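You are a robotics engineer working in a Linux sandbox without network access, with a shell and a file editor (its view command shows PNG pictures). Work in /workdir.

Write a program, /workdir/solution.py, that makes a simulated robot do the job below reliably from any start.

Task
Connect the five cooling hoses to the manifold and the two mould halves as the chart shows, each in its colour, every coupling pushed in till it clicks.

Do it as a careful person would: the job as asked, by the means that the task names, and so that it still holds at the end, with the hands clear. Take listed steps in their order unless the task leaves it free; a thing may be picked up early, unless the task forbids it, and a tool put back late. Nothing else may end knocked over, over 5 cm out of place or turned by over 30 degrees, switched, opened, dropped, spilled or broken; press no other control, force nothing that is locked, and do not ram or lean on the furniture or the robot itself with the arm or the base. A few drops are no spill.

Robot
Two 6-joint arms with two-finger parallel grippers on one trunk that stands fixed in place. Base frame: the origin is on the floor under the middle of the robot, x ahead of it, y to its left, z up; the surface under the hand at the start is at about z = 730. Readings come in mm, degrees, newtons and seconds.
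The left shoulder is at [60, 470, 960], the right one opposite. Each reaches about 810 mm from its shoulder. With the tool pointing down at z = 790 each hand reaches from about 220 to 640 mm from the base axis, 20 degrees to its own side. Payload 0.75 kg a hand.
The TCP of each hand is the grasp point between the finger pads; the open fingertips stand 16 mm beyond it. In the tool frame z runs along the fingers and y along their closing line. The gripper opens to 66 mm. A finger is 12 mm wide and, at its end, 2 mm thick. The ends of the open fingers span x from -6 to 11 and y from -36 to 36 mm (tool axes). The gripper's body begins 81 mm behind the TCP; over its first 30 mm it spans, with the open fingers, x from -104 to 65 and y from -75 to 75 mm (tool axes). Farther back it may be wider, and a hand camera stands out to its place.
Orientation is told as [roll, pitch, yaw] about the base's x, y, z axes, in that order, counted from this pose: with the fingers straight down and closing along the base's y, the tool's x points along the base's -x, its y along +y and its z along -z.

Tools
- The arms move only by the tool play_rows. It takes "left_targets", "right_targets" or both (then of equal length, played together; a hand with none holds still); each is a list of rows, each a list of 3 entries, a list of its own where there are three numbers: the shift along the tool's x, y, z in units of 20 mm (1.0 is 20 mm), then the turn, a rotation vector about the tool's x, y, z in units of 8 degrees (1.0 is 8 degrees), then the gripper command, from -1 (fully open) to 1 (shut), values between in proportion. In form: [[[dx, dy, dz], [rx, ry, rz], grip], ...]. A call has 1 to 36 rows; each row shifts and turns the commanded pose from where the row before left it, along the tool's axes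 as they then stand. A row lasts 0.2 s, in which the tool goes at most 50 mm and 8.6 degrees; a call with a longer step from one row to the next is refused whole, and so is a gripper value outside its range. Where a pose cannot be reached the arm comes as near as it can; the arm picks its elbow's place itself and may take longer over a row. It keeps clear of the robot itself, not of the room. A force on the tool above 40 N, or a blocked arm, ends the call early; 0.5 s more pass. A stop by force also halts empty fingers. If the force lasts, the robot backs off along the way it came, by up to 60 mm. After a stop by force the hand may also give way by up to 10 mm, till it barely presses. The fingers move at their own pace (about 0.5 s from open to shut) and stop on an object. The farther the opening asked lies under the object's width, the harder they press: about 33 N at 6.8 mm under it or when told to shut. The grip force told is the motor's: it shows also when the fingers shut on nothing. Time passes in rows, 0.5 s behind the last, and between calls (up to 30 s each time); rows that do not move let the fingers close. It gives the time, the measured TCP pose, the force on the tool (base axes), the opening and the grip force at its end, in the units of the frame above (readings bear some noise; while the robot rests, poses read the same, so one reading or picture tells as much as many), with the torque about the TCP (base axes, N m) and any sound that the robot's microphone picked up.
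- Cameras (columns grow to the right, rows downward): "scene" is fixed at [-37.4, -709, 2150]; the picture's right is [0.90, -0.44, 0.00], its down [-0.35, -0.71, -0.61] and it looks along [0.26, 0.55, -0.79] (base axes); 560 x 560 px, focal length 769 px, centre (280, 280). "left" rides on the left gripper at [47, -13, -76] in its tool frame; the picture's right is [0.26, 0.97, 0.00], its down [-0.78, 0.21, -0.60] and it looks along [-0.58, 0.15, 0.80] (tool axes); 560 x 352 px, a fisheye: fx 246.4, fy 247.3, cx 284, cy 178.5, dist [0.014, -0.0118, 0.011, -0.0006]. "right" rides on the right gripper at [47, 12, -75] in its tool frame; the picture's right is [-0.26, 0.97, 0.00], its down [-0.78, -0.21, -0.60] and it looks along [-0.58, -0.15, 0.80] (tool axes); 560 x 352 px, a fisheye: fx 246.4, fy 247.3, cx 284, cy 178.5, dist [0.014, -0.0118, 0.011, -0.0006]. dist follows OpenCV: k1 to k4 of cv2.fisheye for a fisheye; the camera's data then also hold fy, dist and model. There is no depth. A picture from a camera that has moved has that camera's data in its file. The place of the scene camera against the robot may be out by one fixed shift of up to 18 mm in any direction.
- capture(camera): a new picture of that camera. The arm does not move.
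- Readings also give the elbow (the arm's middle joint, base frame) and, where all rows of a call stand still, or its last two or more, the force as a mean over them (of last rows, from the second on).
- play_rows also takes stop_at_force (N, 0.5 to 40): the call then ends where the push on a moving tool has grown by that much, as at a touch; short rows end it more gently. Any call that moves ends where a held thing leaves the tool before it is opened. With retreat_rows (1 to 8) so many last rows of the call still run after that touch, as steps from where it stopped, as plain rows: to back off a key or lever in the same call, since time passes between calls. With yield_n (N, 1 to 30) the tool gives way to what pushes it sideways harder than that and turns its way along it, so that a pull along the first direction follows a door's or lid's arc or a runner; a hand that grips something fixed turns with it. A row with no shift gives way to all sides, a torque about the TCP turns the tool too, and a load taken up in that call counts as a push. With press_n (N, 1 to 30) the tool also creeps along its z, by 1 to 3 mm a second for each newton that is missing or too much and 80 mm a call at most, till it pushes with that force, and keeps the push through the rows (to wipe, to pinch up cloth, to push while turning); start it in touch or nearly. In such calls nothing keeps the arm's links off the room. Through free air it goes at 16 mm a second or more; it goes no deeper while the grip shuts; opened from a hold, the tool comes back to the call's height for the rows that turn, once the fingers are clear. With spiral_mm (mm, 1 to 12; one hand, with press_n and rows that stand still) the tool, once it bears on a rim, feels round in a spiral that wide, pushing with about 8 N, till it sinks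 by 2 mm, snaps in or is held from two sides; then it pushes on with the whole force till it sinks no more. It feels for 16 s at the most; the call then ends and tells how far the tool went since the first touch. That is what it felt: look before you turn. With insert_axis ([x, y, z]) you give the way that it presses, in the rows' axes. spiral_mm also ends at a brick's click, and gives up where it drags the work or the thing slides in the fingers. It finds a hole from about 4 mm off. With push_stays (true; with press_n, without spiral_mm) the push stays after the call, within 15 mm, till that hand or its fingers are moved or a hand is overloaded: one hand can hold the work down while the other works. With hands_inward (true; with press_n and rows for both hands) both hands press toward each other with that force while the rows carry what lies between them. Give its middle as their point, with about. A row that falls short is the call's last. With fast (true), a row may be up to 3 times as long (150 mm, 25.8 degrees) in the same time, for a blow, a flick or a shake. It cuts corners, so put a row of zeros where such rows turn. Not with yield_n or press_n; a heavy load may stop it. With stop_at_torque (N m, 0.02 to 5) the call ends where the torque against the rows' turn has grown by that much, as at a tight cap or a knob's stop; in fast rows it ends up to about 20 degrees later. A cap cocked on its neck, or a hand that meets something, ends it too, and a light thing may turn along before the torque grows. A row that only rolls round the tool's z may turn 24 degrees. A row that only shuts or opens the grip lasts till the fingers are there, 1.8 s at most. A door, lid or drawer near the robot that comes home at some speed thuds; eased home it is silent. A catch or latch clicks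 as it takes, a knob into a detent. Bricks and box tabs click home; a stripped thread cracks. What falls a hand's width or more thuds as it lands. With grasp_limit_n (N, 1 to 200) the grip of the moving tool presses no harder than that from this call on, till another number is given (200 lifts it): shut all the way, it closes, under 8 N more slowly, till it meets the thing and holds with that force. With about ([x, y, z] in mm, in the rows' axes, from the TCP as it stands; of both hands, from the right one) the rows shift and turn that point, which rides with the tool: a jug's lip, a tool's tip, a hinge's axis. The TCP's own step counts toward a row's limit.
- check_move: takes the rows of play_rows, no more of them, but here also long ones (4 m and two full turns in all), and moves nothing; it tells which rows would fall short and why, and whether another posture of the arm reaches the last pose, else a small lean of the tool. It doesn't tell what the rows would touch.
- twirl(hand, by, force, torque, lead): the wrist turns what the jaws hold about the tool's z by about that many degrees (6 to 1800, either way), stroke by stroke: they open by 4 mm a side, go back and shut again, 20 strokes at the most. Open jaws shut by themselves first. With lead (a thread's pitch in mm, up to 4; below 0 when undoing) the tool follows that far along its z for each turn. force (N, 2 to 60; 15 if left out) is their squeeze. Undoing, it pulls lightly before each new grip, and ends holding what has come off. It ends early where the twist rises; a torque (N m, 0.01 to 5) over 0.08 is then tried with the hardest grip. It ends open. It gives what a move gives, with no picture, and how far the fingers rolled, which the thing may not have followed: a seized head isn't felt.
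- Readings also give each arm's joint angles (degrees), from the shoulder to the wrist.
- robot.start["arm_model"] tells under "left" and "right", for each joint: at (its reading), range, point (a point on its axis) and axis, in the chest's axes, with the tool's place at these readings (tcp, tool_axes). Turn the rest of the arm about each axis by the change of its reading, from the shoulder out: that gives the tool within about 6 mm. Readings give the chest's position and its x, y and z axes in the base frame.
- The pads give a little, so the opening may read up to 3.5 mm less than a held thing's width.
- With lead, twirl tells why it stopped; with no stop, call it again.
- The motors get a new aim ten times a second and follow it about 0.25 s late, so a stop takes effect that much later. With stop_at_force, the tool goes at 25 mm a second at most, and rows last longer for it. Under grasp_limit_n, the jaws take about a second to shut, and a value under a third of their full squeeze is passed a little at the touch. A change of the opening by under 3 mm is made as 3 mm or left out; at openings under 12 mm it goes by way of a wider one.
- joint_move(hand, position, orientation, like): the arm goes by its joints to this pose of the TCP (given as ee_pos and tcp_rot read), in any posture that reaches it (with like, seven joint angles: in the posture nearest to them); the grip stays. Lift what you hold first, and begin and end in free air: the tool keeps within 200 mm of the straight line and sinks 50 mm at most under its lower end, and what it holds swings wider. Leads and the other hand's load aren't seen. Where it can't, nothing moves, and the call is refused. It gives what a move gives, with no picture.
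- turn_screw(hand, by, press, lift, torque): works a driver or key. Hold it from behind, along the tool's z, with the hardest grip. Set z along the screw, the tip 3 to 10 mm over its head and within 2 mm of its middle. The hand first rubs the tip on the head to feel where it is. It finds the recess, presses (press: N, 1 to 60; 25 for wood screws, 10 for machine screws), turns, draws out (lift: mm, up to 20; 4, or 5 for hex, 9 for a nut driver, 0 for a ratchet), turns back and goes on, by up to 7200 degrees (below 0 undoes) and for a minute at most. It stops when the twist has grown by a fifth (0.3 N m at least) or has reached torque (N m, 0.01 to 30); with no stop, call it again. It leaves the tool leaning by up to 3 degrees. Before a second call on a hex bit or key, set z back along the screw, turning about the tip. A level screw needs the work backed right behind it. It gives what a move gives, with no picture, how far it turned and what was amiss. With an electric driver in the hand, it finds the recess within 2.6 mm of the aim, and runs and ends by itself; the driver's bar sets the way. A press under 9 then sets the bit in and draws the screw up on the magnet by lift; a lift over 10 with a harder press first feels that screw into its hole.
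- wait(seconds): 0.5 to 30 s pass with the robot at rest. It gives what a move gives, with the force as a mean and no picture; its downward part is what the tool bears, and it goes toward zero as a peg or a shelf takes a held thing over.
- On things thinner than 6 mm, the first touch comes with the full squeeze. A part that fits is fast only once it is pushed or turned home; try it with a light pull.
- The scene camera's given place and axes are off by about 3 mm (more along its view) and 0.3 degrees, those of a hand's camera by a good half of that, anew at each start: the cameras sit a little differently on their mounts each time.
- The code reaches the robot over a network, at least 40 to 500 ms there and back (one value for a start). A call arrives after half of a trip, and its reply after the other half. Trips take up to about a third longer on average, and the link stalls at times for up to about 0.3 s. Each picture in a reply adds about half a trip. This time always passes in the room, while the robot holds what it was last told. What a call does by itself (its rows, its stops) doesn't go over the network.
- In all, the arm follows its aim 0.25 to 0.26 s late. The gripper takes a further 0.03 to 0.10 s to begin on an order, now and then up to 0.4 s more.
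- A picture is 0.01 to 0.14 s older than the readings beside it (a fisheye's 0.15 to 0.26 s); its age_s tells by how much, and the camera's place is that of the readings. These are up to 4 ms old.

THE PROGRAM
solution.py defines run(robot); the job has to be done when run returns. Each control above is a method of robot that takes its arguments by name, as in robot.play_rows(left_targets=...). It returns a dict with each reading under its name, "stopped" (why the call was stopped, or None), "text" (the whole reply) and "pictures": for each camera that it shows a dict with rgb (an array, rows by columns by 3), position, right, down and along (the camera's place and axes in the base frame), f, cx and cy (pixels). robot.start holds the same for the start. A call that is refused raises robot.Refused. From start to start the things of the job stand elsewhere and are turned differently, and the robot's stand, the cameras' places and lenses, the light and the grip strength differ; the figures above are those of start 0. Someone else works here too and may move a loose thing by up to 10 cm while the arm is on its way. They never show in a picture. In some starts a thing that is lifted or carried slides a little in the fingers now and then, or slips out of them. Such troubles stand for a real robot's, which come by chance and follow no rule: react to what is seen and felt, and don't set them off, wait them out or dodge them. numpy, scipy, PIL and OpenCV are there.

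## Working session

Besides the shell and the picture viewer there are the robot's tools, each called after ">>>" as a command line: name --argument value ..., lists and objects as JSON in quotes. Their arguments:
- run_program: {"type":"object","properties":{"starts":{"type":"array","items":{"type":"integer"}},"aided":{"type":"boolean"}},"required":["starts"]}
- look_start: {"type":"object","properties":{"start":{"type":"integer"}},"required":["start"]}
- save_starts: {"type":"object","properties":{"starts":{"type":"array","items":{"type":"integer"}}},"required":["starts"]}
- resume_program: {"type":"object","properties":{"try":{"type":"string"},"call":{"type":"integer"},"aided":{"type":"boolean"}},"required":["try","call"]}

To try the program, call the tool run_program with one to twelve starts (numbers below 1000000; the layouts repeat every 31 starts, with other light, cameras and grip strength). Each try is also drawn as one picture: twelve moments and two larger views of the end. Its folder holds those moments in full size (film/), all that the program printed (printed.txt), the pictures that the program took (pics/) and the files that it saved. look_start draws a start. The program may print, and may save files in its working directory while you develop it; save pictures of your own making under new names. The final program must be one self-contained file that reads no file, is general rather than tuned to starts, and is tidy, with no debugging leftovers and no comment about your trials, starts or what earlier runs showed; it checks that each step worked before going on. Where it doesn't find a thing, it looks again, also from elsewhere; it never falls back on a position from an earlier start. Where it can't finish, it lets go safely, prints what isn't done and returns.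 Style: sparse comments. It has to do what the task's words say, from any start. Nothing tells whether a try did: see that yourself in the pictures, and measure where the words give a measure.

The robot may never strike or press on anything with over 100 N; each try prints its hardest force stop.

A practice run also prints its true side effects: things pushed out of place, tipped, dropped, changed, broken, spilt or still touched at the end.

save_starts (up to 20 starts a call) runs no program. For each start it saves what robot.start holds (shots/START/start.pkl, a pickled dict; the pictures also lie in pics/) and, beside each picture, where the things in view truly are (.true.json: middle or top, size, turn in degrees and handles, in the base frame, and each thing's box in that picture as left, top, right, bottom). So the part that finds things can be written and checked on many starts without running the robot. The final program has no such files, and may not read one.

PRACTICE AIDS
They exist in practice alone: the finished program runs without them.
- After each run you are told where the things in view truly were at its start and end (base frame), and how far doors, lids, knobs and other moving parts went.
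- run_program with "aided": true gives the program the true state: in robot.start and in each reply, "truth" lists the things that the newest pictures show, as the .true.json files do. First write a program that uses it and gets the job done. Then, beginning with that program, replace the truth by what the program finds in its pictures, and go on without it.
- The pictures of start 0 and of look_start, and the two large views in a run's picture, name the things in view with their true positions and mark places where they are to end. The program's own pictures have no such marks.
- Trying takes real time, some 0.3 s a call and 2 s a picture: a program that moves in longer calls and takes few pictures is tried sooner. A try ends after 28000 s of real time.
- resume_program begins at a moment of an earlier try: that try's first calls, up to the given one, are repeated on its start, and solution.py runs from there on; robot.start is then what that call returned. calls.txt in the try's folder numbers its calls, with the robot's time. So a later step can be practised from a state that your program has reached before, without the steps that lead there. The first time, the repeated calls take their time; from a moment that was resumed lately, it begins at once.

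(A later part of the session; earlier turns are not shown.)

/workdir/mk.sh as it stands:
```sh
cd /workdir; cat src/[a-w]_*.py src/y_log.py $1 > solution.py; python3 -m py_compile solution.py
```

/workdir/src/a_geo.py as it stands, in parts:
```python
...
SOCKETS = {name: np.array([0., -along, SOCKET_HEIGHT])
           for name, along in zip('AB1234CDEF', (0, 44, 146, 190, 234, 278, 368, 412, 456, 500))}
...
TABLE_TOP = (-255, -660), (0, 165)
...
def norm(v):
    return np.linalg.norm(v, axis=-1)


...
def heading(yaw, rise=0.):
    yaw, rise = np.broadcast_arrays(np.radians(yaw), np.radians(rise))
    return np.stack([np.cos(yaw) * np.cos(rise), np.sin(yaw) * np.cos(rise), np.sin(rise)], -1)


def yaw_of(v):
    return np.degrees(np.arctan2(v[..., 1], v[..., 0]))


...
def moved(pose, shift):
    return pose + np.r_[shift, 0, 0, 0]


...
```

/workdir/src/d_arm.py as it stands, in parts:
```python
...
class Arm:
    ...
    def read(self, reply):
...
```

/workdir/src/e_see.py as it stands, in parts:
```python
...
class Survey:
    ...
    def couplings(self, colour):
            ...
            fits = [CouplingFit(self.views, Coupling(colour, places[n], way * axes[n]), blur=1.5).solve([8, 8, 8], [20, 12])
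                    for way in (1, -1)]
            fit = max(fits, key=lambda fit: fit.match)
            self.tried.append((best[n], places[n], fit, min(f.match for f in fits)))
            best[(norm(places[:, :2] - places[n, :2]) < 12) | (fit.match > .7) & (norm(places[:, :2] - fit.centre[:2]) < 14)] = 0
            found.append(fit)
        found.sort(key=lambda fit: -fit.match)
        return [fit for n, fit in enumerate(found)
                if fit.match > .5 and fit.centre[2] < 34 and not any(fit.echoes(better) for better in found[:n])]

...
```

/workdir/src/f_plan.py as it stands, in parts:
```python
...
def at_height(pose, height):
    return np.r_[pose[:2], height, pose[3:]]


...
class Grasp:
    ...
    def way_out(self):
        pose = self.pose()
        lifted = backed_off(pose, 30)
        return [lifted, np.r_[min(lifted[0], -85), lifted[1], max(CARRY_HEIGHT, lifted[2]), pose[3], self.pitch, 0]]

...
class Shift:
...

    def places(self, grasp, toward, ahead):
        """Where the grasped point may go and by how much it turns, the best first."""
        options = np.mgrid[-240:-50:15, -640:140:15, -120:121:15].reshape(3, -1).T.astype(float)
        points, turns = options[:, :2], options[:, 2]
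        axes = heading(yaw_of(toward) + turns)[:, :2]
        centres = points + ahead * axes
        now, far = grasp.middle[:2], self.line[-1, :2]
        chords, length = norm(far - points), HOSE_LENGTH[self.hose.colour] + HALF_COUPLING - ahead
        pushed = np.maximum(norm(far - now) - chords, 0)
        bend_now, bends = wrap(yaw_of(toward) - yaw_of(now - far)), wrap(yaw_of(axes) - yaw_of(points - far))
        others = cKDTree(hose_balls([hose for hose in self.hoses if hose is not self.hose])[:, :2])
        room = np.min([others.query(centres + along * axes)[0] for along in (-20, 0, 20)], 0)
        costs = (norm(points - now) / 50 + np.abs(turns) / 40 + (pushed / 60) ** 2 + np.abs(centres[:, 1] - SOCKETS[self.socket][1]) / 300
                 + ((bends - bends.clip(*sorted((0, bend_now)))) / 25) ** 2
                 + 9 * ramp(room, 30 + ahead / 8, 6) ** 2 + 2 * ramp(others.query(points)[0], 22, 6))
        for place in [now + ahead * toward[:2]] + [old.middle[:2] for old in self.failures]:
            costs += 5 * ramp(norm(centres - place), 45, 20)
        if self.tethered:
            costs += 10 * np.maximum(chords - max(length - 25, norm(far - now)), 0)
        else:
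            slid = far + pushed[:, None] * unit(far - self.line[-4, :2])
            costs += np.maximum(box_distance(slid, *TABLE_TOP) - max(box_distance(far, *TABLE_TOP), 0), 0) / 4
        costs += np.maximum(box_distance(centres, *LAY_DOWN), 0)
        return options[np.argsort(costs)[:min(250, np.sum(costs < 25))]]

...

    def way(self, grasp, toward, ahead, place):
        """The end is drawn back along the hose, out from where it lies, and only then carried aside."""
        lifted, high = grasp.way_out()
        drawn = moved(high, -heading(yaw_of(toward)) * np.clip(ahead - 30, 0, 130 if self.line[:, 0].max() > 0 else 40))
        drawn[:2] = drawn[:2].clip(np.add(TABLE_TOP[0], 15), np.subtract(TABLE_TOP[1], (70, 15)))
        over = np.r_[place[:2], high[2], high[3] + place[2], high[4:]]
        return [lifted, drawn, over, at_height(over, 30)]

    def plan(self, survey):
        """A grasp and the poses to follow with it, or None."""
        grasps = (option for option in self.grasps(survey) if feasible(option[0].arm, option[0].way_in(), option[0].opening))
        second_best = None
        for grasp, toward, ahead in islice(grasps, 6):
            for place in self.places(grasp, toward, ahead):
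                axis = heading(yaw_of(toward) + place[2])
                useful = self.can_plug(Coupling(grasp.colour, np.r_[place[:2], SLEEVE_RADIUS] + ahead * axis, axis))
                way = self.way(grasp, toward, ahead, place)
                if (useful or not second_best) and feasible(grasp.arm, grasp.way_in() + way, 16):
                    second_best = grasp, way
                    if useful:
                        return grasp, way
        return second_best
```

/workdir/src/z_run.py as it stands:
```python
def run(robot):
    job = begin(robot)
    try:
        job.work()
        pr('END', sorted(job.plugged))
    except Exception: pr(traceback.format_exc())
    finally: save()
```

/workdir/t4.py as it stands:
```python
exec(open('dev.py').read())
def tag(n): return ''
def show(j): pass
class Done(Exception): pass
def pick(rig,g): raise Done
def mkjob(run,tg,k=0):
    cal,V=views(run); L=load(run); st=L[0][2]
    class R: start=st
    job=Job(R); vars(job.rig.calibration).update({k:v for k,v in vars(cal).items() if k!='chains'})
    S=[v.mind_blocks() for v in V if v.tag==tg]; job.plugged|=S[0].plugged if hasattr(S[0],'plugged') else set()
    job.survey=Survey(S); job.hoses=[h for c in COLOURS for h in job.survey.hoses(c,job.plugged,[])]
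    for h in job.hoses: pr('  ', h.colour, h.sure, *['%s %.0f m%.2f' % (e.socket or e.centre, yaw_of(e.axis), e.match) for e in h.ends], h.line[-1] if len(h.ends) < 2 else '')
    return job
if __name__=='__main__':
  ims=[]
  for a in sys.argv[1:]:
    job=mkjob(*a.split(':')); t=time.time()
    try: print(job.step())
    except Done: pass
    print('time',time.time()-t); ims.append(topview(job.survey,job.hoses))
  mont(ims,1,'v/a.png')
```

View /workdir/v/a.png

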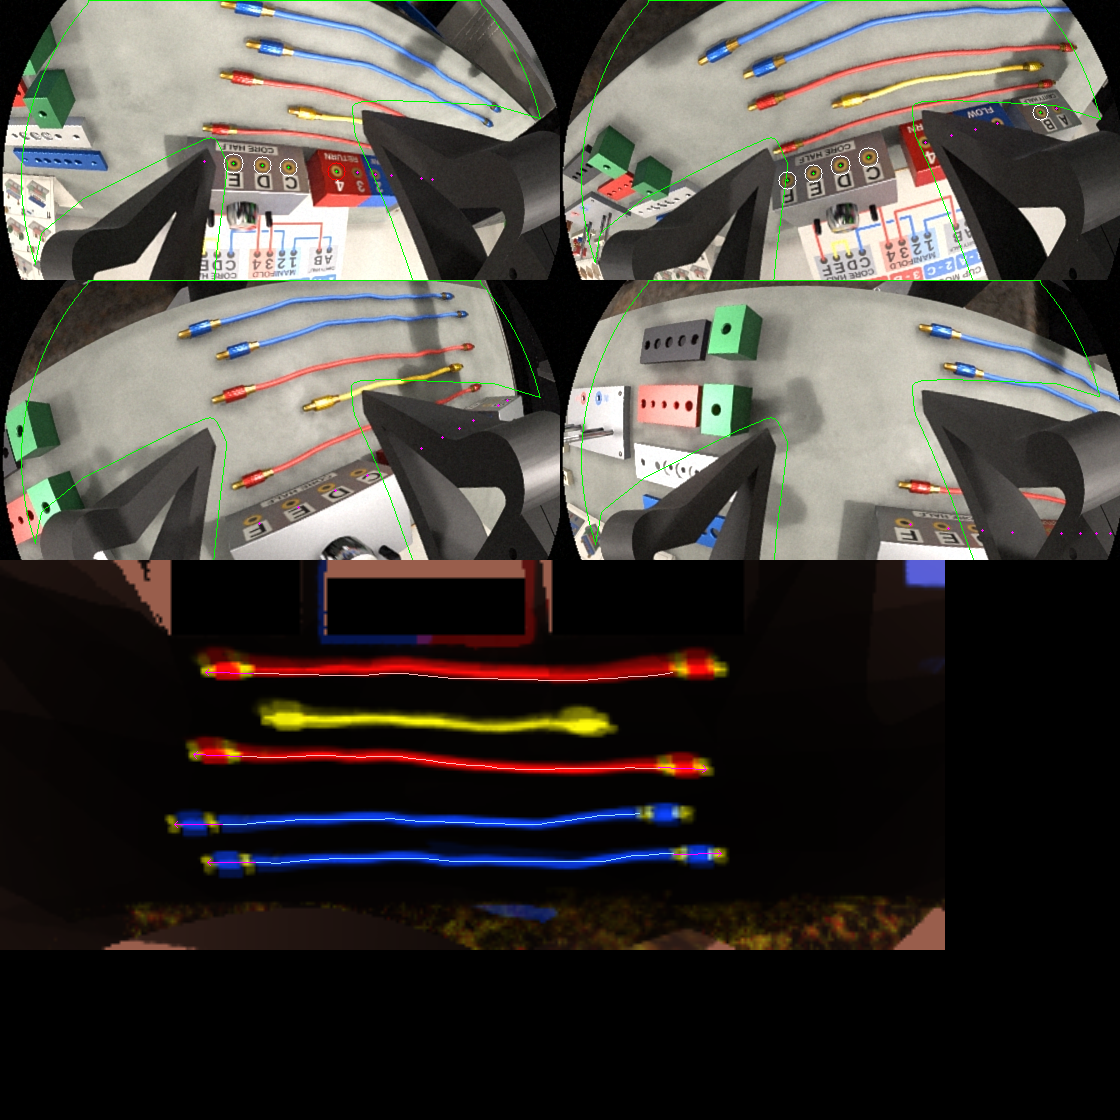

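```bash
cd /workdir && cat > ed.py <<'E'
def sub(f,a,b):
    f='/workdir/src/'+f; s=open(f).read(); assert s.count(a)==1,(f,a,s.count(a)); open(f,'w').write(s.replace(a,b))
def between(f,a,b,new):
    f='/workdir/src/'+f; s=open(f).read(); i=s.index(a); j=s.index(b,i) if b else len(s); open(f,'w').write(s[:i]+new+s[j:])
E
python3 - <<'E'
from ed import *
sub('e_see.py',"fit.match > .5 and fit.centre[2] < 34","fit.match > .25 and fit.centre[2] < 34")
sub('f_plan.py',"def places(self, grasp, toward, ahead):","def places(self, grasp, toward, ahead, drawn):")
sub('f_plan.py',"""        costs = (norm(points - now) / 50 + np.abs(turns) / 40 + (pushed / 60) ** 2 + np.abs(centres[:, 1] - SOCKETS[self.socket][1]) / 300
""","""        forward = np.maximum(((points - drawn[:2]) * axes).sum(1), 0)
        costs = (norm(points - drawn[:2]) / 50 + np.abs(turns) / 40 + (pushed / 60) ** 2 + forward * ahead / 3000
                 + np.abs(centres[:, 1] - SOCKETS[self.socket][1]) / 300
""")
between('f_plan.py',"    def way(self, grasp","    def plan(self",'''    def way_back(self, grasp, toward, ahead):
        """Poses that lift the end and draw it back along its hose, out from where it lies."""
        lifted, high = grasp.way_out()
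        drawn = moved(high, -heading(yaw_of(toward)) * np.clip(ahead - 30, 0, 130 if self.line[:, 0].max() > 0 else 40))
        drawn[:2] = drawn[:2].clip(np.add(TABLE_TOP[0], 15), np.subtract(TABLE_TOP[1], (70, 15)))
        return [lifted, drawn]

''')
sub('f_plan.py',"""            for place in self.places(grasp, toward, ahead):
""","""            lifted, drawn = self.way_back(grasp, toward, ahead)
            for place in self.places(grasp, toward, ahead, drawn):
""")
sub('f_plan.py',"""                way = self.way(grasp, toward, ahead, place)
""","""                over = np.r_[place[:2], drawn[2], drawn[3] + place[2], drawn[4:]]
                way = [lifted, drawn, over, at_height(over, 30)]
""")
E
python3 t4.py 011_start0:survey1 011_start22:survey1 | grep -v True; sh mk.sh src/z_run.py
```

```text
SHIFT red 1 left False [ -42.1 -144.4    7.7   45.7   20.     0. ] 22.0 by [-175.8 -244.8   85.    45.7   20.     0. ] to [-180.  -235.    30.    75.7   20.     0. ] 
time 0.7911601066589355
SHIFT yellow 1 left False [ -34.  -286.3    9.1  -50.9   24.4   13. ] 22.0 by [-144.2 -207.6   85.   -50.9   20.     0. ] to [-180.  -205.    30.   -95.9   20.     0. ] 
time 0.4368584156036377
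```

>>> run_program --starts '[7,0,22,15]' --aided true

```text
start 7: the program ran to its end; ended at 2418 s after 1536 calls; force stops 2, the hardest at 47 N; side effects: none; picture: runs/015_start7/film.png
truly, at the start (base frame, mm): blue hose middle [284.0, 123.0, 734.0]; blue hose coupling middle [283.0, 357.0, 738.0], turned -179.0 degrees; blue hose coupling middle [289.0, -111.0, 738.0], turned 1.0 degrees; blue hose middle [324.0, 157.0, 734.0]; blue hose coupling middle [322.0, 391.0, 738.0], turned -179.0 degrees; blue hose coupling middle [329.0, -77.0, 738.0], turned 1.0 degrees; red hose middle [474.0, 124.0, 735.0]; red hose coupling middle [476.0, 358.0, 738.0], turned 180.0 degrees; red hose coupling middle [475.0, -110.0, 738.0], turned 0.0 degrees; red hose middle [383.0, 136.0, 735.0]; red hose coupling middle [393.0, 370.0, 738.0], turned 178.0 degrees; red hose coupling middle [377.0, -97.0, 738.0], turned -2.0 degrees; yellow hose middle [423.0, 150.0, 735.0]; yellow hose coupling middle [426.0, 299.0, 738.0], turned -2.0 degrees; yellow hose coupling middle [419.0, 1.0, 738.0], turned 179.0 degrees; green riser block middle [320.0, -345.0, 755.0], turned -90.0 degrees
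truly, at the end (base frame, mm): blue hose middle [284.0, 146.0, 709.0]; blue hose coupling middle [489.0, 181.0, 773.0], turned 72.0 degrees; blue hose coupling middle [171.0, 119.0, 537.0], turned -142.0 degrees; blue hose middle [388.0, 267.0, 761.0]; blue hose coupling middle [497.0, 372.0, 775.0], turned 80.0 degrees; blue hose coupling middle [494.0, 225.0, 775.0], turned 97.0 degrees; red hose middle [391.0, -2.0, 754.0]; red hose coupling middle [497.0, 95.0, 775.0], turned -96.0 degrees; red hose coupling middle [496.0, -127.0, 774.0], turned -92.0 degrees; red hose middle [382.0, 224.0, 754.0]; red hose coupling middle [496.0, 327.0, 775.0], turned 87.0 degrees; red hose coupling middle [497.0, 137.0, 775.0], turned 153.0 degrees; yellow hose middle [407.0, -60.0, 766.0]; yellow hose coupling middle [489.0, -37.0, 775.0], turned 82.0 degrees; yellow hose coupling middle [489.0, -85.0, 774.0], turned -101.0 degrees; green riser block middle [410.0, -345.0, 755.0], turned -90.0 degrees
Setback: the fingers came down on something
Setback: the coupling fell out of the socket
Setback: stopped in row 2 (left hand): the arm was blocked; the commanded pose is now the measured one
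Setback: stopped in row 2 (right hand): the force on the tool passed its limit at 47 N (the readings are from after the stop); the commanded pose is now the measured one
Setback: stopped in row 2 (right hand): the arm was blocked; the commanded pose is now the measured one
Setback: stopped in row 3 (right hand): the force on the tool passed its limit at 47 N (the readings are from after the stop); the commanded pose is now the measured one
Setback: it is not where it was
Setback: it is not where it was
Setback: it is not where it was
Setback: it is not where it was
Setback: it is not where it was
Setback: the coupling fell out of the socket
Setback: it is not where it was
Setback: it is not where it was
Setback: it is not where it was
Setback: it is not where it was
Setback: it is not where it was
Setback: it is not where it was
Setback: it is not where it was
Setback: it is not where it was
Setback: stopped in row 2 (left hand): the arm was blocked; the commanded pose is now the measured one
Setback: the coupling fell out of the socket
Setback: stopped in row 2 (left hand): the arm was blocked; the commanded pose is now the measured one
Setback: stopped in row 2 (left hand): the arm was blocked; the commanded pose is now the measured one
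Setback: it is not where it was
Setback: it is not where it was
Setback: it is not where it was
Setback: it is not where it was
Setback: it is not where it was

start 0: the program ran to its end; ended at 1992 s after 1292 calls; force stops 1, the hardest at 40 N; side effects: none; picture: runs/015_start0/film.png
truly, at the start (base frame, mm): blue hose middle [287.0, 231.0, 734.0]; blue hose coupling middle [290.0, 465.0, 738.0], turned 179.0 degrees; blue hose coupling middle [286.0, -3.0, 738.0], turned 0.0 degrees; blue hose middle [311.0, 121.0, 734.0]; blue hose coupling middle [315.0, 355.0, 738.0], turned 180.0 degrees; blue hose coupling middle [311.0, -113.0, 738.0], turned 0.0 degrees; red hose middle [404.0, 266.0, 735.0]; red hose coupling middle [474.0, 488.0, 738.0], turned 157.0 degrees; red hose coupling middle [364.0, 36.0, 738.0], turned -8.0 degrees; red hose middle [489.0, 193.0, 741.0]; red hose coupling middle [662.0, 286.0, 795.0], turned 94.0 degrees; red hose coupling middle [429.0, -7.0, 738.0], turned 4.0 degrees; yellow hose middle [411.0, 174.0, 741.0]; yellow hose coupling middle [351.0, 310.0, 738.0], turned -155.0 degrees; yellow hose coupling middle [472.0, 38.0, 738.0], turned 23.0 degrees; green riser block middle [320.0, -345.0, 755.0], turned -90.0 degrees
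truly, at the end (base frame, mm): blue hose middle [377.0, 295.0, 755.0]; blue hose coupling middle [496.0, 372.0, 775.0], turned 81.0 degrees; blue hose coupling middle [496.0, 226.0, 775.0], turned 96.0 degrees; blue hose middle [379.0, 90.0, 757.0]; blue hose coupling middle [497.0, 182.0, 774.0], turned -80.0 degrees; blue hose coupling middle [497.0, 5.0, 775.0], turned -90.0 degrees; red hose middle [381.0, 230.0, 753.0]; red hose coupling middle [497.0, 328.0, 775.0], turned -88.0 degrees; red hose coupling middle [497.0, 138.0, 774.0], turned 100.0 degrees; red hose middle [382.0, -14.0, 762.0]; red hose coupling middle [496.0, 94.0, 775.0], turned -91.0 degrees; red hose coupling middle [497.0, -127.0, 775.0], turned -91.0 degrees; yellow hose middle [416.0, -64.0, 773.0]; yellow hose coupling middle [497.0, -84.0, 775.0], turned 92.0 degrees; green riser block middle [410.0, -345.0, 755.0], turned -90.0 degrees; green riser block middle [320.0, -345.0, 755.0], turned -90.0 degrees
Setback: stopped in row 2 (left hand): the force on the tool passed its limit at 40 N (the readings are from after the stop); the commanded pose is now the measured one
Setback: stopped in row 2 (right hand): the arm was blocked; the commanded pose is now the measured one
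Setback: stopped in row 2 (right hand): the arm was blocked; the commanded pose is now the measured one
Setback: stopped in row 2 (left hand): the arm was blocked; the commanded pose is now the measured one
Setback: the fingers came down on something
Setback: stopped in row 2 (left hand): the arm was blocked; the commanded pose is now the measured one
Setback: stopped in row 2 (left hand): the held thing left the tool; the commanded pose is now the measured one
Setback: the fingers came down on something

start 22: the program ran to its end; ended at 2466 s after 1446 calls; force stops 2, the hardest at 43 N; side effects: ch blue1 a on the floor; ch blue1 b on the floor; ch yellow4 b on the floor; ch yellow4 a is still touched; picture: runs/015_start22/film.png
truly, at the start (base frame, mm): blue hose middle [321.0, 246.0, 734.0]; blue hose coupling middle [362.0, 476.0, 738.0], turned 170.0 degrees; blue hose coupling middle [283.0, 15.0, 738.0], turned -10.0 degrees; blue hose middle [342.0, 33.0, 734.0]; blue hose coupling middle [342.0, 268.0, 738.0], turned -180.0 degrees; blue hose coupling middle [345.0, -200.0, 738.0], turned 0.0 degrees; red hose middle [404.0, 164.0, 735.0]; red hose coupling middle [439.0, 396.0, 738.0], turned 171.0 degrees; red hose coupling middle [373.0, -68.0, 738.0], turned -8.0 degrees; red hose middle [436.0, 49.0, 735.0]; red hose coupling middle [475.0, 279.0, 738.0], turned 172.0 degrees; red hose coupling middle [409.0, -183.0, 738.0], turned -2.0 degrees; yellow hose middle [472.0, 119.0, 739.0]; yellow hose coupling middle [430.0, 252.0, 738.0], turned -176.0 degrees; yellow hose coupling middle [585.0, 45.0, 738.0], turned 78.0 degrees; green riser block middle [320.0, -345.0, 755.0], turned -90.0 degrees
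truly, at the end (base frame, mm): blue hose middle [340.0, 286.0, 764.0]; blue hose coupling middle [398.0, 174.0, 739.0], turned -76.0 degrees; blue hose middle [178.0, 289.0, 5.0]; blue hose coupling middle [355.0, 154.0, 8.0], turned 33.0 degrees; red hose middle [396.0, 201.0, 755.0]; red hose coupling middle [496.0, 137.0, 774.0], turned 89.0 degrees; red hose middle [387.0, -6.0, 752.0]; red hose coupling middle [496.0, 95.0, 775.0], turned -92.0 degrees; red hose coupling middle [497.0, -127.0, 774.0], turned -98.0 degrees; yellow hose middle [118.0, 142.0, 106.0]; yellow hose coupling middle [226.0, 187.0, 17.0], turned -123.0 degrees; green riser block middle [320.0, -345.0, 755.0], turned -90.0 degrees; black ejector plate middle [320.0, -468.0, 737.0], turned -90.0 degrees; green riser block middle [410.0, -345.0, 755.0], turned -90.0 degrees; red retainer plate middle [410.0, -468.0, 735.0], turned -90.0 degrees; silver core plate middle [500.0, -426.0, 739.0], turned -90.0 degrees
Setback: the coupling does not go in
Setback: the coupling does not go in
Setback: the coupling does not latch
Setback: stopped in row 29 (left hand): the arm was blocked; the commanded pose is now the measured one
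Setback: the coupling does not go in
Setback: stopped in row 6 (left hand): the force on the tool passed its limit at 40 N (the readings are from after the stop); the commanded pose is now the measured one
Setback: stopped in row 5 (left hand): the force on the tool passed its limit at 43 N (the readings are from after the stop); the commanded pose is now the measured one
Setback: the fingers did not shut on it
Setback: it is not where it was
Setback: it is not where it was
Setback: it is not where it was
Setback: it is not where it was
Setback: it is not where it was
Setback: it is not where it was
Setback: it is not where it was
Setback: it is not where it was
Setback: it is not where it was
Setback: it is not where it was
Setback: it is not where it was
Setback: it is not where it was
Setback: it is not where it was
Setback: it is not where it was
Setback: it is not where it was
Setback: it is not where it was
Setback: the fingers did not shut on it
Setback: it is not where it was
Setback: it is not where it was
Setback: it is not where it was
Setback: the coupling fell out of the socket
Setback: it is not where it was
Setback: it is not where it was

start 15: the program ran to its end; ended at 2187 s after 1369 calls; force stops 2, the hardest at 40 N; side effects: ch blue1 a on the floor; ch blue1 b on the floor; ch yellow4 a on the floor; ch yellow4 b is still touched; picture: runs/015_start15/film.png
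truly, at the start (base frame, mm): blue hose middle [301.0, 210.0, 734.0]; blue hose coupling middle [314.0, 444.0, 738.0], turned 177.0 degrees; blue hose coupling middle [291.0, -24.0, 738.0], turned -3.0 degrees; blue hose middle [367.0, 5.0, 734.0]; blue hose coupling middle [340.0, 237.0, 738.0], turned -175.0 degrees; blue hose coupling middle [398.0, -227.0, 738.0], turned 7.0 degrees; red hose middle [450.0, 269.0, 782.0]; red hose coupling middle [342.0, 467.0, 738.0], turned -153.0 degrees; red hose coupling middle [587.0, 91.0, 820.0], turned 40.0 degrees; red hose middle [446.0, 147.0, 735.0]; red hose coupling middle [446.0, 381.0, 738.0], turned -180.0 degrees; red hose coupling middle [449.0, -87.0, 738.0], turned 1.0 degrees; yellow hose middle [425.0, 154.0, 735.0]; yellow hose coupling middle [427.0, 303.0, 738.0], turned 179.0 degrees; yellow hose coupling middle [422.0, 5.0, 738.0], turned -1.0 degrees; green riser block middle [320.0, -345.0, 755.0], turned -90.0 degrees
truly, at the end (base frame, mm): blue hose middle [323.0, 286.0, 735.0]; blue hose coupling middle [496.0, 372.0, 774.0], turned 89.0 degrees; blue hose coupling middle [231.0, 205.0, 597.0], turned -42.0 degrees; blue hose middle [165.0, 333.0, 5.0]; red hose middle [383.0, 234.0, 766.0]; red hose coupling middle [495.0, 328.0, 775.0], turned 88.0 degrees; red hose coupling middle [496.0, 138.0, 775.0], turned 91.0 degrees; red hose middle [385.0, -20.0, 756.0]; red hose coupling middle [497.0, 94.0, 775.0], turned -89.0 degrees; red hose coupling middle [497.0, -127.0, 775.0], turned 96.0 degrees; yellow hose middle [119.0, -112.0, 114.0]; yellow hose coupling middle [231.0, -124.0, 22.0], turned 47.0 degrees; green riser block middle [320.0, -345.0, 755.0], turned -90.0 degrees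; black ejector plate middle [320.0, -468.0, 737.0], turned -90.0 degrees; green riser block middle [410.0, -345.0, 755.0], turned -90.0 degrees; red retainer plate middle [410.0, -468.0, 735.0], turned -90.0 degrees
Setback: the coupling fell out of the socket
Setback: the coupling fell out of the socket
Setback: stopped in row 9 (left hand): the force on the tool passed its limit at 40 N (the readings are from after the stop); the commanded pose is now the measured one
Setback: the coupling fell out of the socket
Setback: stopped in row 9 (left hand): the force on the tool passed its limit at 40 N (the readings are from after the stop); the commanded pose is now the measured one
Setback: stopped in row 2 (left hand): the arm was blocked; the commanded pose is now the measured one
Setback: it is not where it was
Setback: it is not where it was
Setback: the coupling is not seen in the fingers
Setback: it is not where it was
Setback: it is not where it was
Setback: the socket is not seen
Setback: the coupling fell out of the socket
Setback: it is not where it was
Setback: it is not where it was
Setback: it is not where it was
Setback: it is not where it was
Setback: it is not where it was
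Setback: it is not where it was
Setback: the coupling fell out of the socket
Setback: the fingers did not shut on it
Setback: it is not where it was
Setback: it is not where it was
Setback: it is not where it was
Setback: it is not where it was
Setback: it is not where it was
Setback: it is not where it was
```

```bash
cd /workdir; ls -la --time-style=full-iso runs/015_start*/out.txt; for s in 7 0 22 15; do echo == $s; grep -E "PLUG|SHIFT|SETBACK|snap|END" runs/015_start$s/out.txt | cut -c1-150 | sed 's/; the commanded.*//;s/  */ /g' | head -48; done
```

```text
-rw-r--r-- 1 agent agent 49732 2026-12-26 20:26:56.983216663 +0000 runs/015_start0/out.txt
-rw-r--r-- 1 agent agent 49955 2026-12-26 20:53:14.627145813 +0000 runs/015_start15/out.txt
-rw-r--r-- 1 agent agent 56377 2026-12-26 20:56:54.639135932 +0000 runs/015_start22/out.txt
-rw-r--r-- 1 agent agent 60594 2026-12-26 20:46:09.367164911 +0000 runs/015_start7/out.txt
== 7
26 PLUG red B left [-119. -5.9 7.7 87.5 20.8 0. ] 30.0 cpu 14
73 ** None snap
90 PLUG red 3 left [-157.8 -404.9 7.7 -79.4 20.6 0. ] 25.0 cpu 29
128 ** None snap
145 PLUG blue A left [-188.9 13.1 7.7 86.5 20.2 0. ] 30.0 cpu 41
180 ** None snap
197 PLUG blue 1 left [-208. -346.9 7.7 -89.4 20.3 0. ] 21.0 cpu 56
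233 ** None snap
250 PLUG red F right [ -33.4 -480.7 10.7 -89.9 20.5 20. ] 30.0 cpu 72
258 SETBACK the fingers came down on something
272 PLUG blue 2 left [-225.7 -20.5 7.6 89.3 18.3 0. ] 30.0 cpu 86
301 SETBACK the coupling fell out of the socket
315 PLUG yellow E left [ -88.3 -368.1 7.8 -91.6 22.4 0. ] 30.0 cpu 100
367 SETBACK stopped in row 2 (left hand): the arm was blocked
383 PLUG yellow E right [-109.6 -556.7 7.7 -72.8 20. 0. ] 30.0 cpu 113
437 SETBACK stopped in row 2 (right hand): the force on the tool passed its limit at 47 N (the readings are from after the stop)
455 PLUG yellow D right [-207.5 -283.2 8.1 103.2 28. 0. ] 25.0 cpu 124
496 SETBACK stopped in row 2 (right hand): the arm was blocked
514 PLUG yellow D right [-174.3 -296.5 7.8 82.4 22. 0. ] 30.0 cpu 133
557 SETBACK stopped in row 3 (right hand): the force on the tool passed its limit at 47 N (the readings are from after the stop)
575 PLUG red F right [ -32.1 -476. 10.7 -89.9 20.1 20. ] 30.0 cpu 142
580 SETBACK it is not where it was
594 PLUG yellow D right [ -12.5 -451.6 26.2 -6.2 42.8 14. ] 30.0 cpu 151
597 SETBACK it is not where it was
611 PLUG red F right [ -32.6 -477.1 10.7 -89.9 20.5 20. ] 30.0 cpu 161
614 SETBACK it is not where it was
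628 PLUG yellow E right [ -19.9 -456.1 31.7 7.5 57.8 0. ] 30.0 cpu 172
631 SETBACK it is not where it was
645 SHIFT red 0 left False [-34. -79.8 7.5 91.4 3.2 -13. ] 22.0 by [ -84.2 -115.7 85. 91.4 0. 0. ] to [ -90. -160. 30. 106.4 
674 PLUG blue 2 left [ -17.5 -199.7 20.1 4.6 35.5 0. ] 30.0 cpu 199
677 SETBACK it is not where it was
691 PLUG red 4 left [-80.9 -83.9 7.7 76.8 20.9 0. ] 30.0 cpu 209
725 SETBACK the coupling fell out of the socket
739 PLUG red F right [ -15.9 -536.1 10.7 -66.9 21.7 20. ] 21.0 cpu 219
865 ** None snap
894 SHIFT red 1 left False [-120.3 -204.3 120.1 -92.5 -40. 0. ] 22.0 by [-121.7 -237.5 143.1 -92.5 20. 0. ] to [-105. -175. 30. -
897 SETBACK it is not where it was
909 SHIFT red 1 left False [-125.9 -236.8 46.5 -104.8 -40. 0. ] 22.0 by [-141. -294.2 85. -104.8 20. 0. ] to [-225. -295. 30. -
912 SETBACK it is not where it was
926 SHIFT red 1 left False [ -79.9 -212.7 105.5 24. 82. 0. ] 22.0 by [-119.9 -230.5 109.7 24. 0. 0. ] to [-120. -190. 30. 39.
929 SETBACK it is not where it was
943 SHIFT red 1 left False [-123.3 -231.8 68.9 -105.5 -44. 0. ] 22.0 by [-139.6 -290.4 90.4 -105.5 20. 0. ] to [-225. -310. 30. -
946 SETBACK it is not where it was
960 PLUG blue C left [ -19.9 -206.6 18.6 3.7 14.9 7. ] 25.0 cpu 589
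963 SETBACK it is not where it was
977 SHIFT red 1 right False [-128.2 -263.4 18.8 84.7 47. 0. ] 22.0 by [-134. -325.1 85. 84.7 20. 0. ] to [-120. -325. 30. 
1005 SHIFT red 1 left False [ -82.8 -229.4 90.3 15.8 68. 0. ] 22.0 by [-123.1 -240.7 101.5 15.8 0. 0. ] to [-105. -295. 30. 
1008 SETBACK it is not where it was
== 0
28 SHIFT red 1 left False [ -29.2 -129.8 9. 44.4 22. -13. ] 22.0 by [-177.9 -224.1 85. 44.4 20. 0. ] to [-180. -205. 30. 7
57 PLUG red 3 left [-146.2 -330.9 7.7 -97.5 19.9 0. ] 30.0 cpu 29
121 ** None snap
138 PLUG red B left [-42.3 109.8 8.7 59.6 17.7 -7. ] 30.0 cpu 47
190 SETBACK stopped in row 2 (left hand): the force on the tool passed its limit at 40 N (the readings are from after the stop)
208 SHIFT red 1 left False [-59.2 -48.6 38.4 5.2 0. 0. ] 22.0 by [-98.9 -49.9 85. 5.2 0. 0. ] to [-105. -55. 30. 5.2 0. 
237 PLUG red B left [-155. 63.1 7.5 64. 17.8 0. ] 30.0 cpu 86
287 ** None snap
304 PLUG yellow E right [-168.9 -422.9 8.8 -75.3 19.8 7. ] 25.0 cpu 104
347 ** None snap
364 SHIFT yellow 1 right False [-162.6 -390.8 16.8 128.5 4. 0. ] 22.0 by [-136.4 -423.7 85. 128.5 20. 0. ] to [-120. -430. 30.
391 PLUG yellow D right [-179.1 -281.3 8.6 106.1 16.9 -7. ] 21.0 cpu 141
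431 SETBACK stopped in row 2 (right hand): the arm was blocked
449 PLUG yellow D right [-124.6 -288.6 8.1 68.8 27.3 0. ] 30.0 cpu 151
491 SETBACK stopped in row 2 (right hand): the arm was blocked
509 PLUG yellow D left [-111.1 -288.7 8.8 63.5 19. -7. ] 30.0 cpu 163
542 SETBACK stopped in row 2 (left hand): the arm was blocked
560 PLUG yellow D right [-112. -290.9 9.2 63.7 26.9 7. ] 30.0 cpu 177
570 SETBACK the fingers came down on something
584 PLUG yellow D left [-111.8 -291.3 8.9 63.6 21.4 -7. ] 30.0 cpu 192
618 SETBACK stopped in row 2 (left hand): the arm was blocked
636 PLUG yellow D right [-113.8 -292.3 8.1 64.2 27.6 0. ] 30.0 cpu 205
689 ** None snap
706 PLUG blue A left [-220.1 87.7 7.6 83.5 19. 0. ] 30.0 cpu 215
783 ** None snap
800 PLUG blue 1 left [-244.3 -336.5 7.7 -96.6 19.9 0. ] 30.0 cpu 223
848 SETBACK stopped in row 2 (left hand): the held thing left the tool
866 PLUG blue 2 left [-213.1 -20.8 7.7 89.6 19.9 0. ] 30.0 cpu 233
903 ** None snap
920 PLUG blue C right [-241.2 -510.5 7.7 -86.8 20.3 0. ] 30.0 cpu 241
991 ** None snap
1008 SHIFT blue 1 left False [ -59.3 -154.1 33. -2. -18. 0. ] 22.0 by [ -99. -153.9 85. -2. 0. 0. ] to [-120. -130. 30. -1
1037 PLUG blue 1 left [-116.1 -218.7 31.4 -24.2 25.7 7. ] 25.0 cpu 264
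1088 ** None snap
1105 PLUG red F right [-194.1 -448.5 7.7 -86.9 20. 0. ] 30.0 cpu 272
1114 SETBACK the fingers came down on something
1128 PLUG red F right [-194.2 -448.3 8.8 -87. 19.9 7. ] 30.0 cpu 279
1155 ** None snap
1172 SHIFT red 1 left False [-178.2 -180.6 15.2 -89.8 28. -13. ] 22.0 by [-172.1 -200.5 85. -89.8 20. 0. ] to [-225. -220. 30. 
1202 PLUG red 4 left [-226.3 -161.8 7.9 90.2 22.8 0. ] 30.0 cpu 296
1275 ** None snap
1292 END ['1', '2', '3', '4', 'A', 'B', 'C', 'D', 'E', 'F']
== 22
26 SHIFT yellow 1 left False [ -35.6 -284.1 15. -45.6 26. 0. ] 22.0 by [-150.8 -207.6 85. -45.6 20. 0. ] to [-195. -250. 30. 
54 PLUG red B left [-107.9 28.5 7.7 74.3 20. 0. ] 30.0 cpu 32
92 ** None snap
109 PLUG red 3 left [-158.2 -409.9 10.8 -86.2 22.8 -20. ] 30.0 cpu 47
133 ** None snap
150 PLUG red F right [ -99.6 -552.1 7.7 -93.1 19.8 0. ] 30.0 cpu 65
267 SETBACK the coupling does not go in
283 PLUG red F right [-116.1 -581.1 7.6 -71. 19.3 0. ] 30.0 cpu 85
308 ** None snap
325 PLUG red 4 left [-107.6 -153.5 7.7 62. 20.8 0. ] 30.0 cpu 101
442 SETBACK the coupling does not go in
458 SHIFT red 1 left False [-156.4 -178.9 6.6 76. 6. 0. ] 17.0 by [-160.5 -195.6 85. 76. 0. 0. ] to [-135. -235. 30. 76.
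486 PLUG red 4 left [-116.7 -192.9 7.8 48.7 21.2 0. ] 30.0 cpu 131
535 ** None snap
552 PLUG blue A left [-153.7 100.1 7.6 70.7 18.2 0. ] 30.0 cpu 147
613 ** None snap
630 PLUG blue 1 left [-252.7 -329.3 8.9 -95.5 20.1 -7. ] 30.0 cpu 162
669 ** stopped in row 2 (left hand): the held thing left the tool
672 SETBACK the coupling does not latch
690 PLUG yellow D left [-109.9 -109.1 8.1 62.7 10.3 7. ] 30.0 cpu 174
701 SETBACK stopped in row 29 (left hand): the arm was blocked
717 SHIFT blue 1 left False [-158.9 -188. 50.4 -93.1 30.1 0. ] 22.0 by [-155.9 -133.1 85. -93.1 20. 0. ] to [-105. -160. 30. 
745 SHIFT blue 1 left False [-124.1 -207.5 49.1 -103.2 10.2 0. ] 22.0 by [-113.8 -163.3 85. -103.2 0. 0. ] to [ -75. -190. 30. -
772 PLUG blue 2 left [-191.3 -97.8 7.7 83.7 20.8 0. ] 30.0 cpu 202
896 SETBACK the coupling does not go in
913 SHIFT blue 1 left False [-119.2 -182.4 30.5 -67.2 4. 0. ] 22.0 by [-135.5 -143.6 85. -67.2 0. 0. ] to [-195. -115. 30. 
932 SETBACK stopped in row 6 (left hand): the force on the tool passed its limit at 40 N (the readings are from after the stop)
933 SETBACK stopped in row 5 (left hand): the force on the tool passed its limit at 43 N (the readings are from after the stop)
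945 SHIFT blue 1 left False [-225.6 -109.5 195.8 -177. -67. 0. ] 22.0 by [-240. -113. 207.5 -177. 20. 0. ] to [-240. -70. 30. -162
957 SETBACK the fingers did not shut on it
969 SHIFT blue 1 left False [-302.2 -211.1 247.7 -133. 89. 0. ] 22.0 by [-240. -179. 248.3 -133. 0. 0. ] to [-195. -175. 30. -133
972 SETBACK it is not where it was
984 SHIFT blue 1 left False [-169.2 -29.7 211.1 57.5 89. 0. ] 22.0 by [-206.8 -88.8 211.6 57.5 0. 0. ] to [-210. -100. 30. 
987 SETBACK it is not where it was
999 SHIFT blue 1 left False [-272.9 -141.9 171. -153. 88. 0. ] 22.0 by [-210.5 -110.1 172. -153. 0. 0. ] to [-135. -160. 30. -123
1002 SETBACK it is not where it was
1014 SHIFT blue 1 left False [-330. -146. 259.4 -160. 89. 0. ] 22.0 by [-240. -130.9 260. -160. 0. 0. ] to [-195. -145. 30. -13
1017 SETBACK it is not where it was
1029 SHIFT blue 1 left False [-145. -59.3 190.3 42. 89. 0. ] 22.0 by [-197.1 -106.2 190.8 42. 0. 0. ] to [-210. -100. 30. 4
1032 SETBACK it is not where it was
1044 SHIFT blue 1 left False [-320.5 -179.5 131.2 -148. 89. 0. ] 22.0 by [-240. -142.4 131.8 -148. 0. 0. ] to [-135. -160. 30. -11
1047 SETBACK it is not where it was
1061 SHIFT blue 1 left False [-274.3 -142.4 232.1 -155. 88. 0. ] 22.0 by [-216.3 -115.3 233.1 -155. 0. 0. ] to [-180. -130. 30. -12
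1064 SETBACK it is not where it was
1076 SHIFT blue 1 left False [-211.4 -105.9 81.8 -163.7 60.1 0. ] 22.0 by [-148.1 -87.4 96.8 -163.7 0. 0. ] to [-105. -100. 30. 
1079 SETBACK it is not where it was
1093 SHIFT blue 1 left False [-306.2 -203.7 249.4 -138. 89. 0. ] 22.0 by [-240. -174.3 249.9 -138. 0. 0. ] to [-195. -175. 30. -12
1096 SETBACK it is not where it was
== 15
28 PLUG blue 2 left [-166.4 -140.1 7.7 94. 20.5 0. ] 30.0 cpu 14
56 SETBACK the coupling fell out of the socket
70 PLUG blue A left [-194. 67. 7.7 86.6 20.4 0. ] 30.0 cpu 30
129 ** None snap
146 PLUG blue 1 left [-235.8 -341.3 7.7 -97.4 20.6 0. ] 30.0 cpu 43
175 SETBACK the coupling fell out of the socket
189 SHIFT blue 1 left False [ -63.9 -148.3 44.2 8. 8. 0. ] 22.0 by [ -98.9 -150.8 85. 8. 0. 0. ] to [-180. -160. 30. -22
200 SETBACK stopped in row 9 (left hand): the force on the tool passed its limit at 40 N (the readings are from after the stop)
218 PLUG blue 1 left [ -75.7 -256.1 16.1 -33. 22.5 -7. ] 25.0 cpu 70
247 SETBACK the coupling fell out of the socket
261 SHIFT blue 1 left False [ -59.2 -183.4 35.4 -14. -12. 0. ] 22.0 by [ -98.6 -181.5 85. -14. 0. 0. ] to [-165. -175. 30. -44
274 SETBACK stopped in row 9 (left hand): the force on the tool passed its limit at 40 N (the readings are from after the stop)
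292 PLUG yellow E left [ -84.8 -361.7 8.9 -90.5 21.4 7. ] 25.0 cpu 98
325 SETBACK stopped in row 2 (left hand): the arm was blocked
341 SHIFT blue 1 left False [ -97.7 -153.6 29.6 7. 16. 0. ] 22.0 by [-145.6 -159.5 85. 7. 0. 0. ] to [-195. -145. 30. -23
371 SHIFT blue 1 left False [-215.8 -14.7 26.3 -175. 4. 0. ] 22.0 by [-173.9 -11. 85. -175. 20. 0. ] to [ -90. -55. 30. -115
401 SHIFT blue 1 left False [-302.6 -230. 8. -99.5 0. -26. ] 22.0 by [-240. -218.4 85. -99.5 0. 0. ] to [-225. -220. 30. 
404 SETBACK it is not where it was
418 SHIFT blue 1 left False [-278.7 -123.7 8.8 -116.3 20. -13. ] 22.0 by [-240. -81.4 85. -116.3 20. 0. ] to [-195. -85. 30. -
421 SETBACK it is not where it was
435 PLUG red B left [-140.7 83.9 7.2 129.4 12.4 0. ] 30.0 cpu 127
448 SETBACK the coupling is not seen in the fingers
466 SHIFT blue 1 left False [-226.3 -77.7 27.9 -155. -4. 0. ] 22.0 by [-192. -61.7 85. -155. 20. 0. ] to [ -90. -115. 30. -125
496 SHIFT blue 1 left False [-247.6 -83.8 19.8 -154.3 -4.1 0. ] 22.0 by [-213.5 -67.4 85. -154.3 20. 0. ] to [-105. -130. 30. -
526 SHIFT blue 1 left False [-304. -192. 8. -101.2 0. -26. ] 22.0 by [-240. -161.2 85. -101.2 0. 0. ] to [-225. -175. 30. 
529 SETBACK it is not where it was
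543 SHIFT blue 1 left False [-295. -155.7 8.7 -105. 8. -26. ] 22.0 by [-240. -116.4 85. -105. 0. 0. ] to [-225. -115. 30. -90
546 SETBACK it is not where it was
560 PLUG red B left [-181.5 51.6 7.7 107.9 19.7 0. ] 30.0 cpu 159
610 ** None snap
627 SHIFT blue 1 left False [-215.5 -125.2 35.8 -174. -8. 0. ] 22.0 by [-179.9 -121.5 85. -174. 20. 0. ] to [-120. -160. 30. -144
656 PLUG blue 1 left [-139.3 -348.7 6.4 -113. 3.8 0. ] 30.0 cpu 171
677 SETBACK the socket is not seen
695 PLUG blue 1 left [-112. -346.9 7.6 -72.4 18. 0. ] 30.0 cpu 179
750 SETBACK the coupling fell out of the socket
764 SHIFT red 1 left False [ -21.3 -155.7 89.3 -21.2 14. 0. ] 22.0 by [-206.2 -106.1 118.4 -21.2 0. 0. ] to [-210. -100. 30. -
795 PLUG red 3 left [ -78.7 -268.7 10.2 -41.8 26.1 14. ] 30.0 cpu 195
820 ** None snap
837 SHIFT blue 1 left False [-281.8 -98. 8.8 -125.5 20. -13. ] 22.0 by [-240. -60.8 85. -125.5 20. 0. ] to [-210. -70. 30. 
840 SETBACK it is not where it was
854 SHIFT blue 1 left False [-295.5 -197.2 8. 90.5 0. 26. ] 22.0 by [-240. -183.1 85. 90.5 0. 0. ] to [-225. -190. 30. 
857 SETBACK it is not where it was
871 SHIFT blue 1 left False [-197.6 -80.7 27. 4.8 14. -13. ] 22.0 by [-165.5 -71.5 85. 4.8 0. 0. ] to [ -90. -100. 30. 
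901 SHIFT blue 1 left False [-284.2 -236.3 46.3 86. -12. 0. ] 22.0 by [-240. -216.1 85. 86. 20. 0. ] to [-225. -220. 30. 101
904 SETBACK it is not where it was
918 SHIFT red 1 left False [-61.4 -79.3 6.3 -85.8 -3.3 0. ] 22.0 by [ -82.1 -120.9 85. -85.8 0. 0. ] to [ -75. -175. 30. -70.8 
948 SHIFT blue 1 left False [-252. -127. 6.6 -155.3 6.2 0. ] 22.0 by [-212.7 -108.9 85. -155.3 20. 0. ] to [-120. -160. 30. -
977 SHIFT blue 1 left False [-190.3 -54.5 313.2 -155. -69. 0. ] 22.0 by [-228.4 -72.2 323.9 -155. 20. 0. ] to [-195. -40. 30. -155
```

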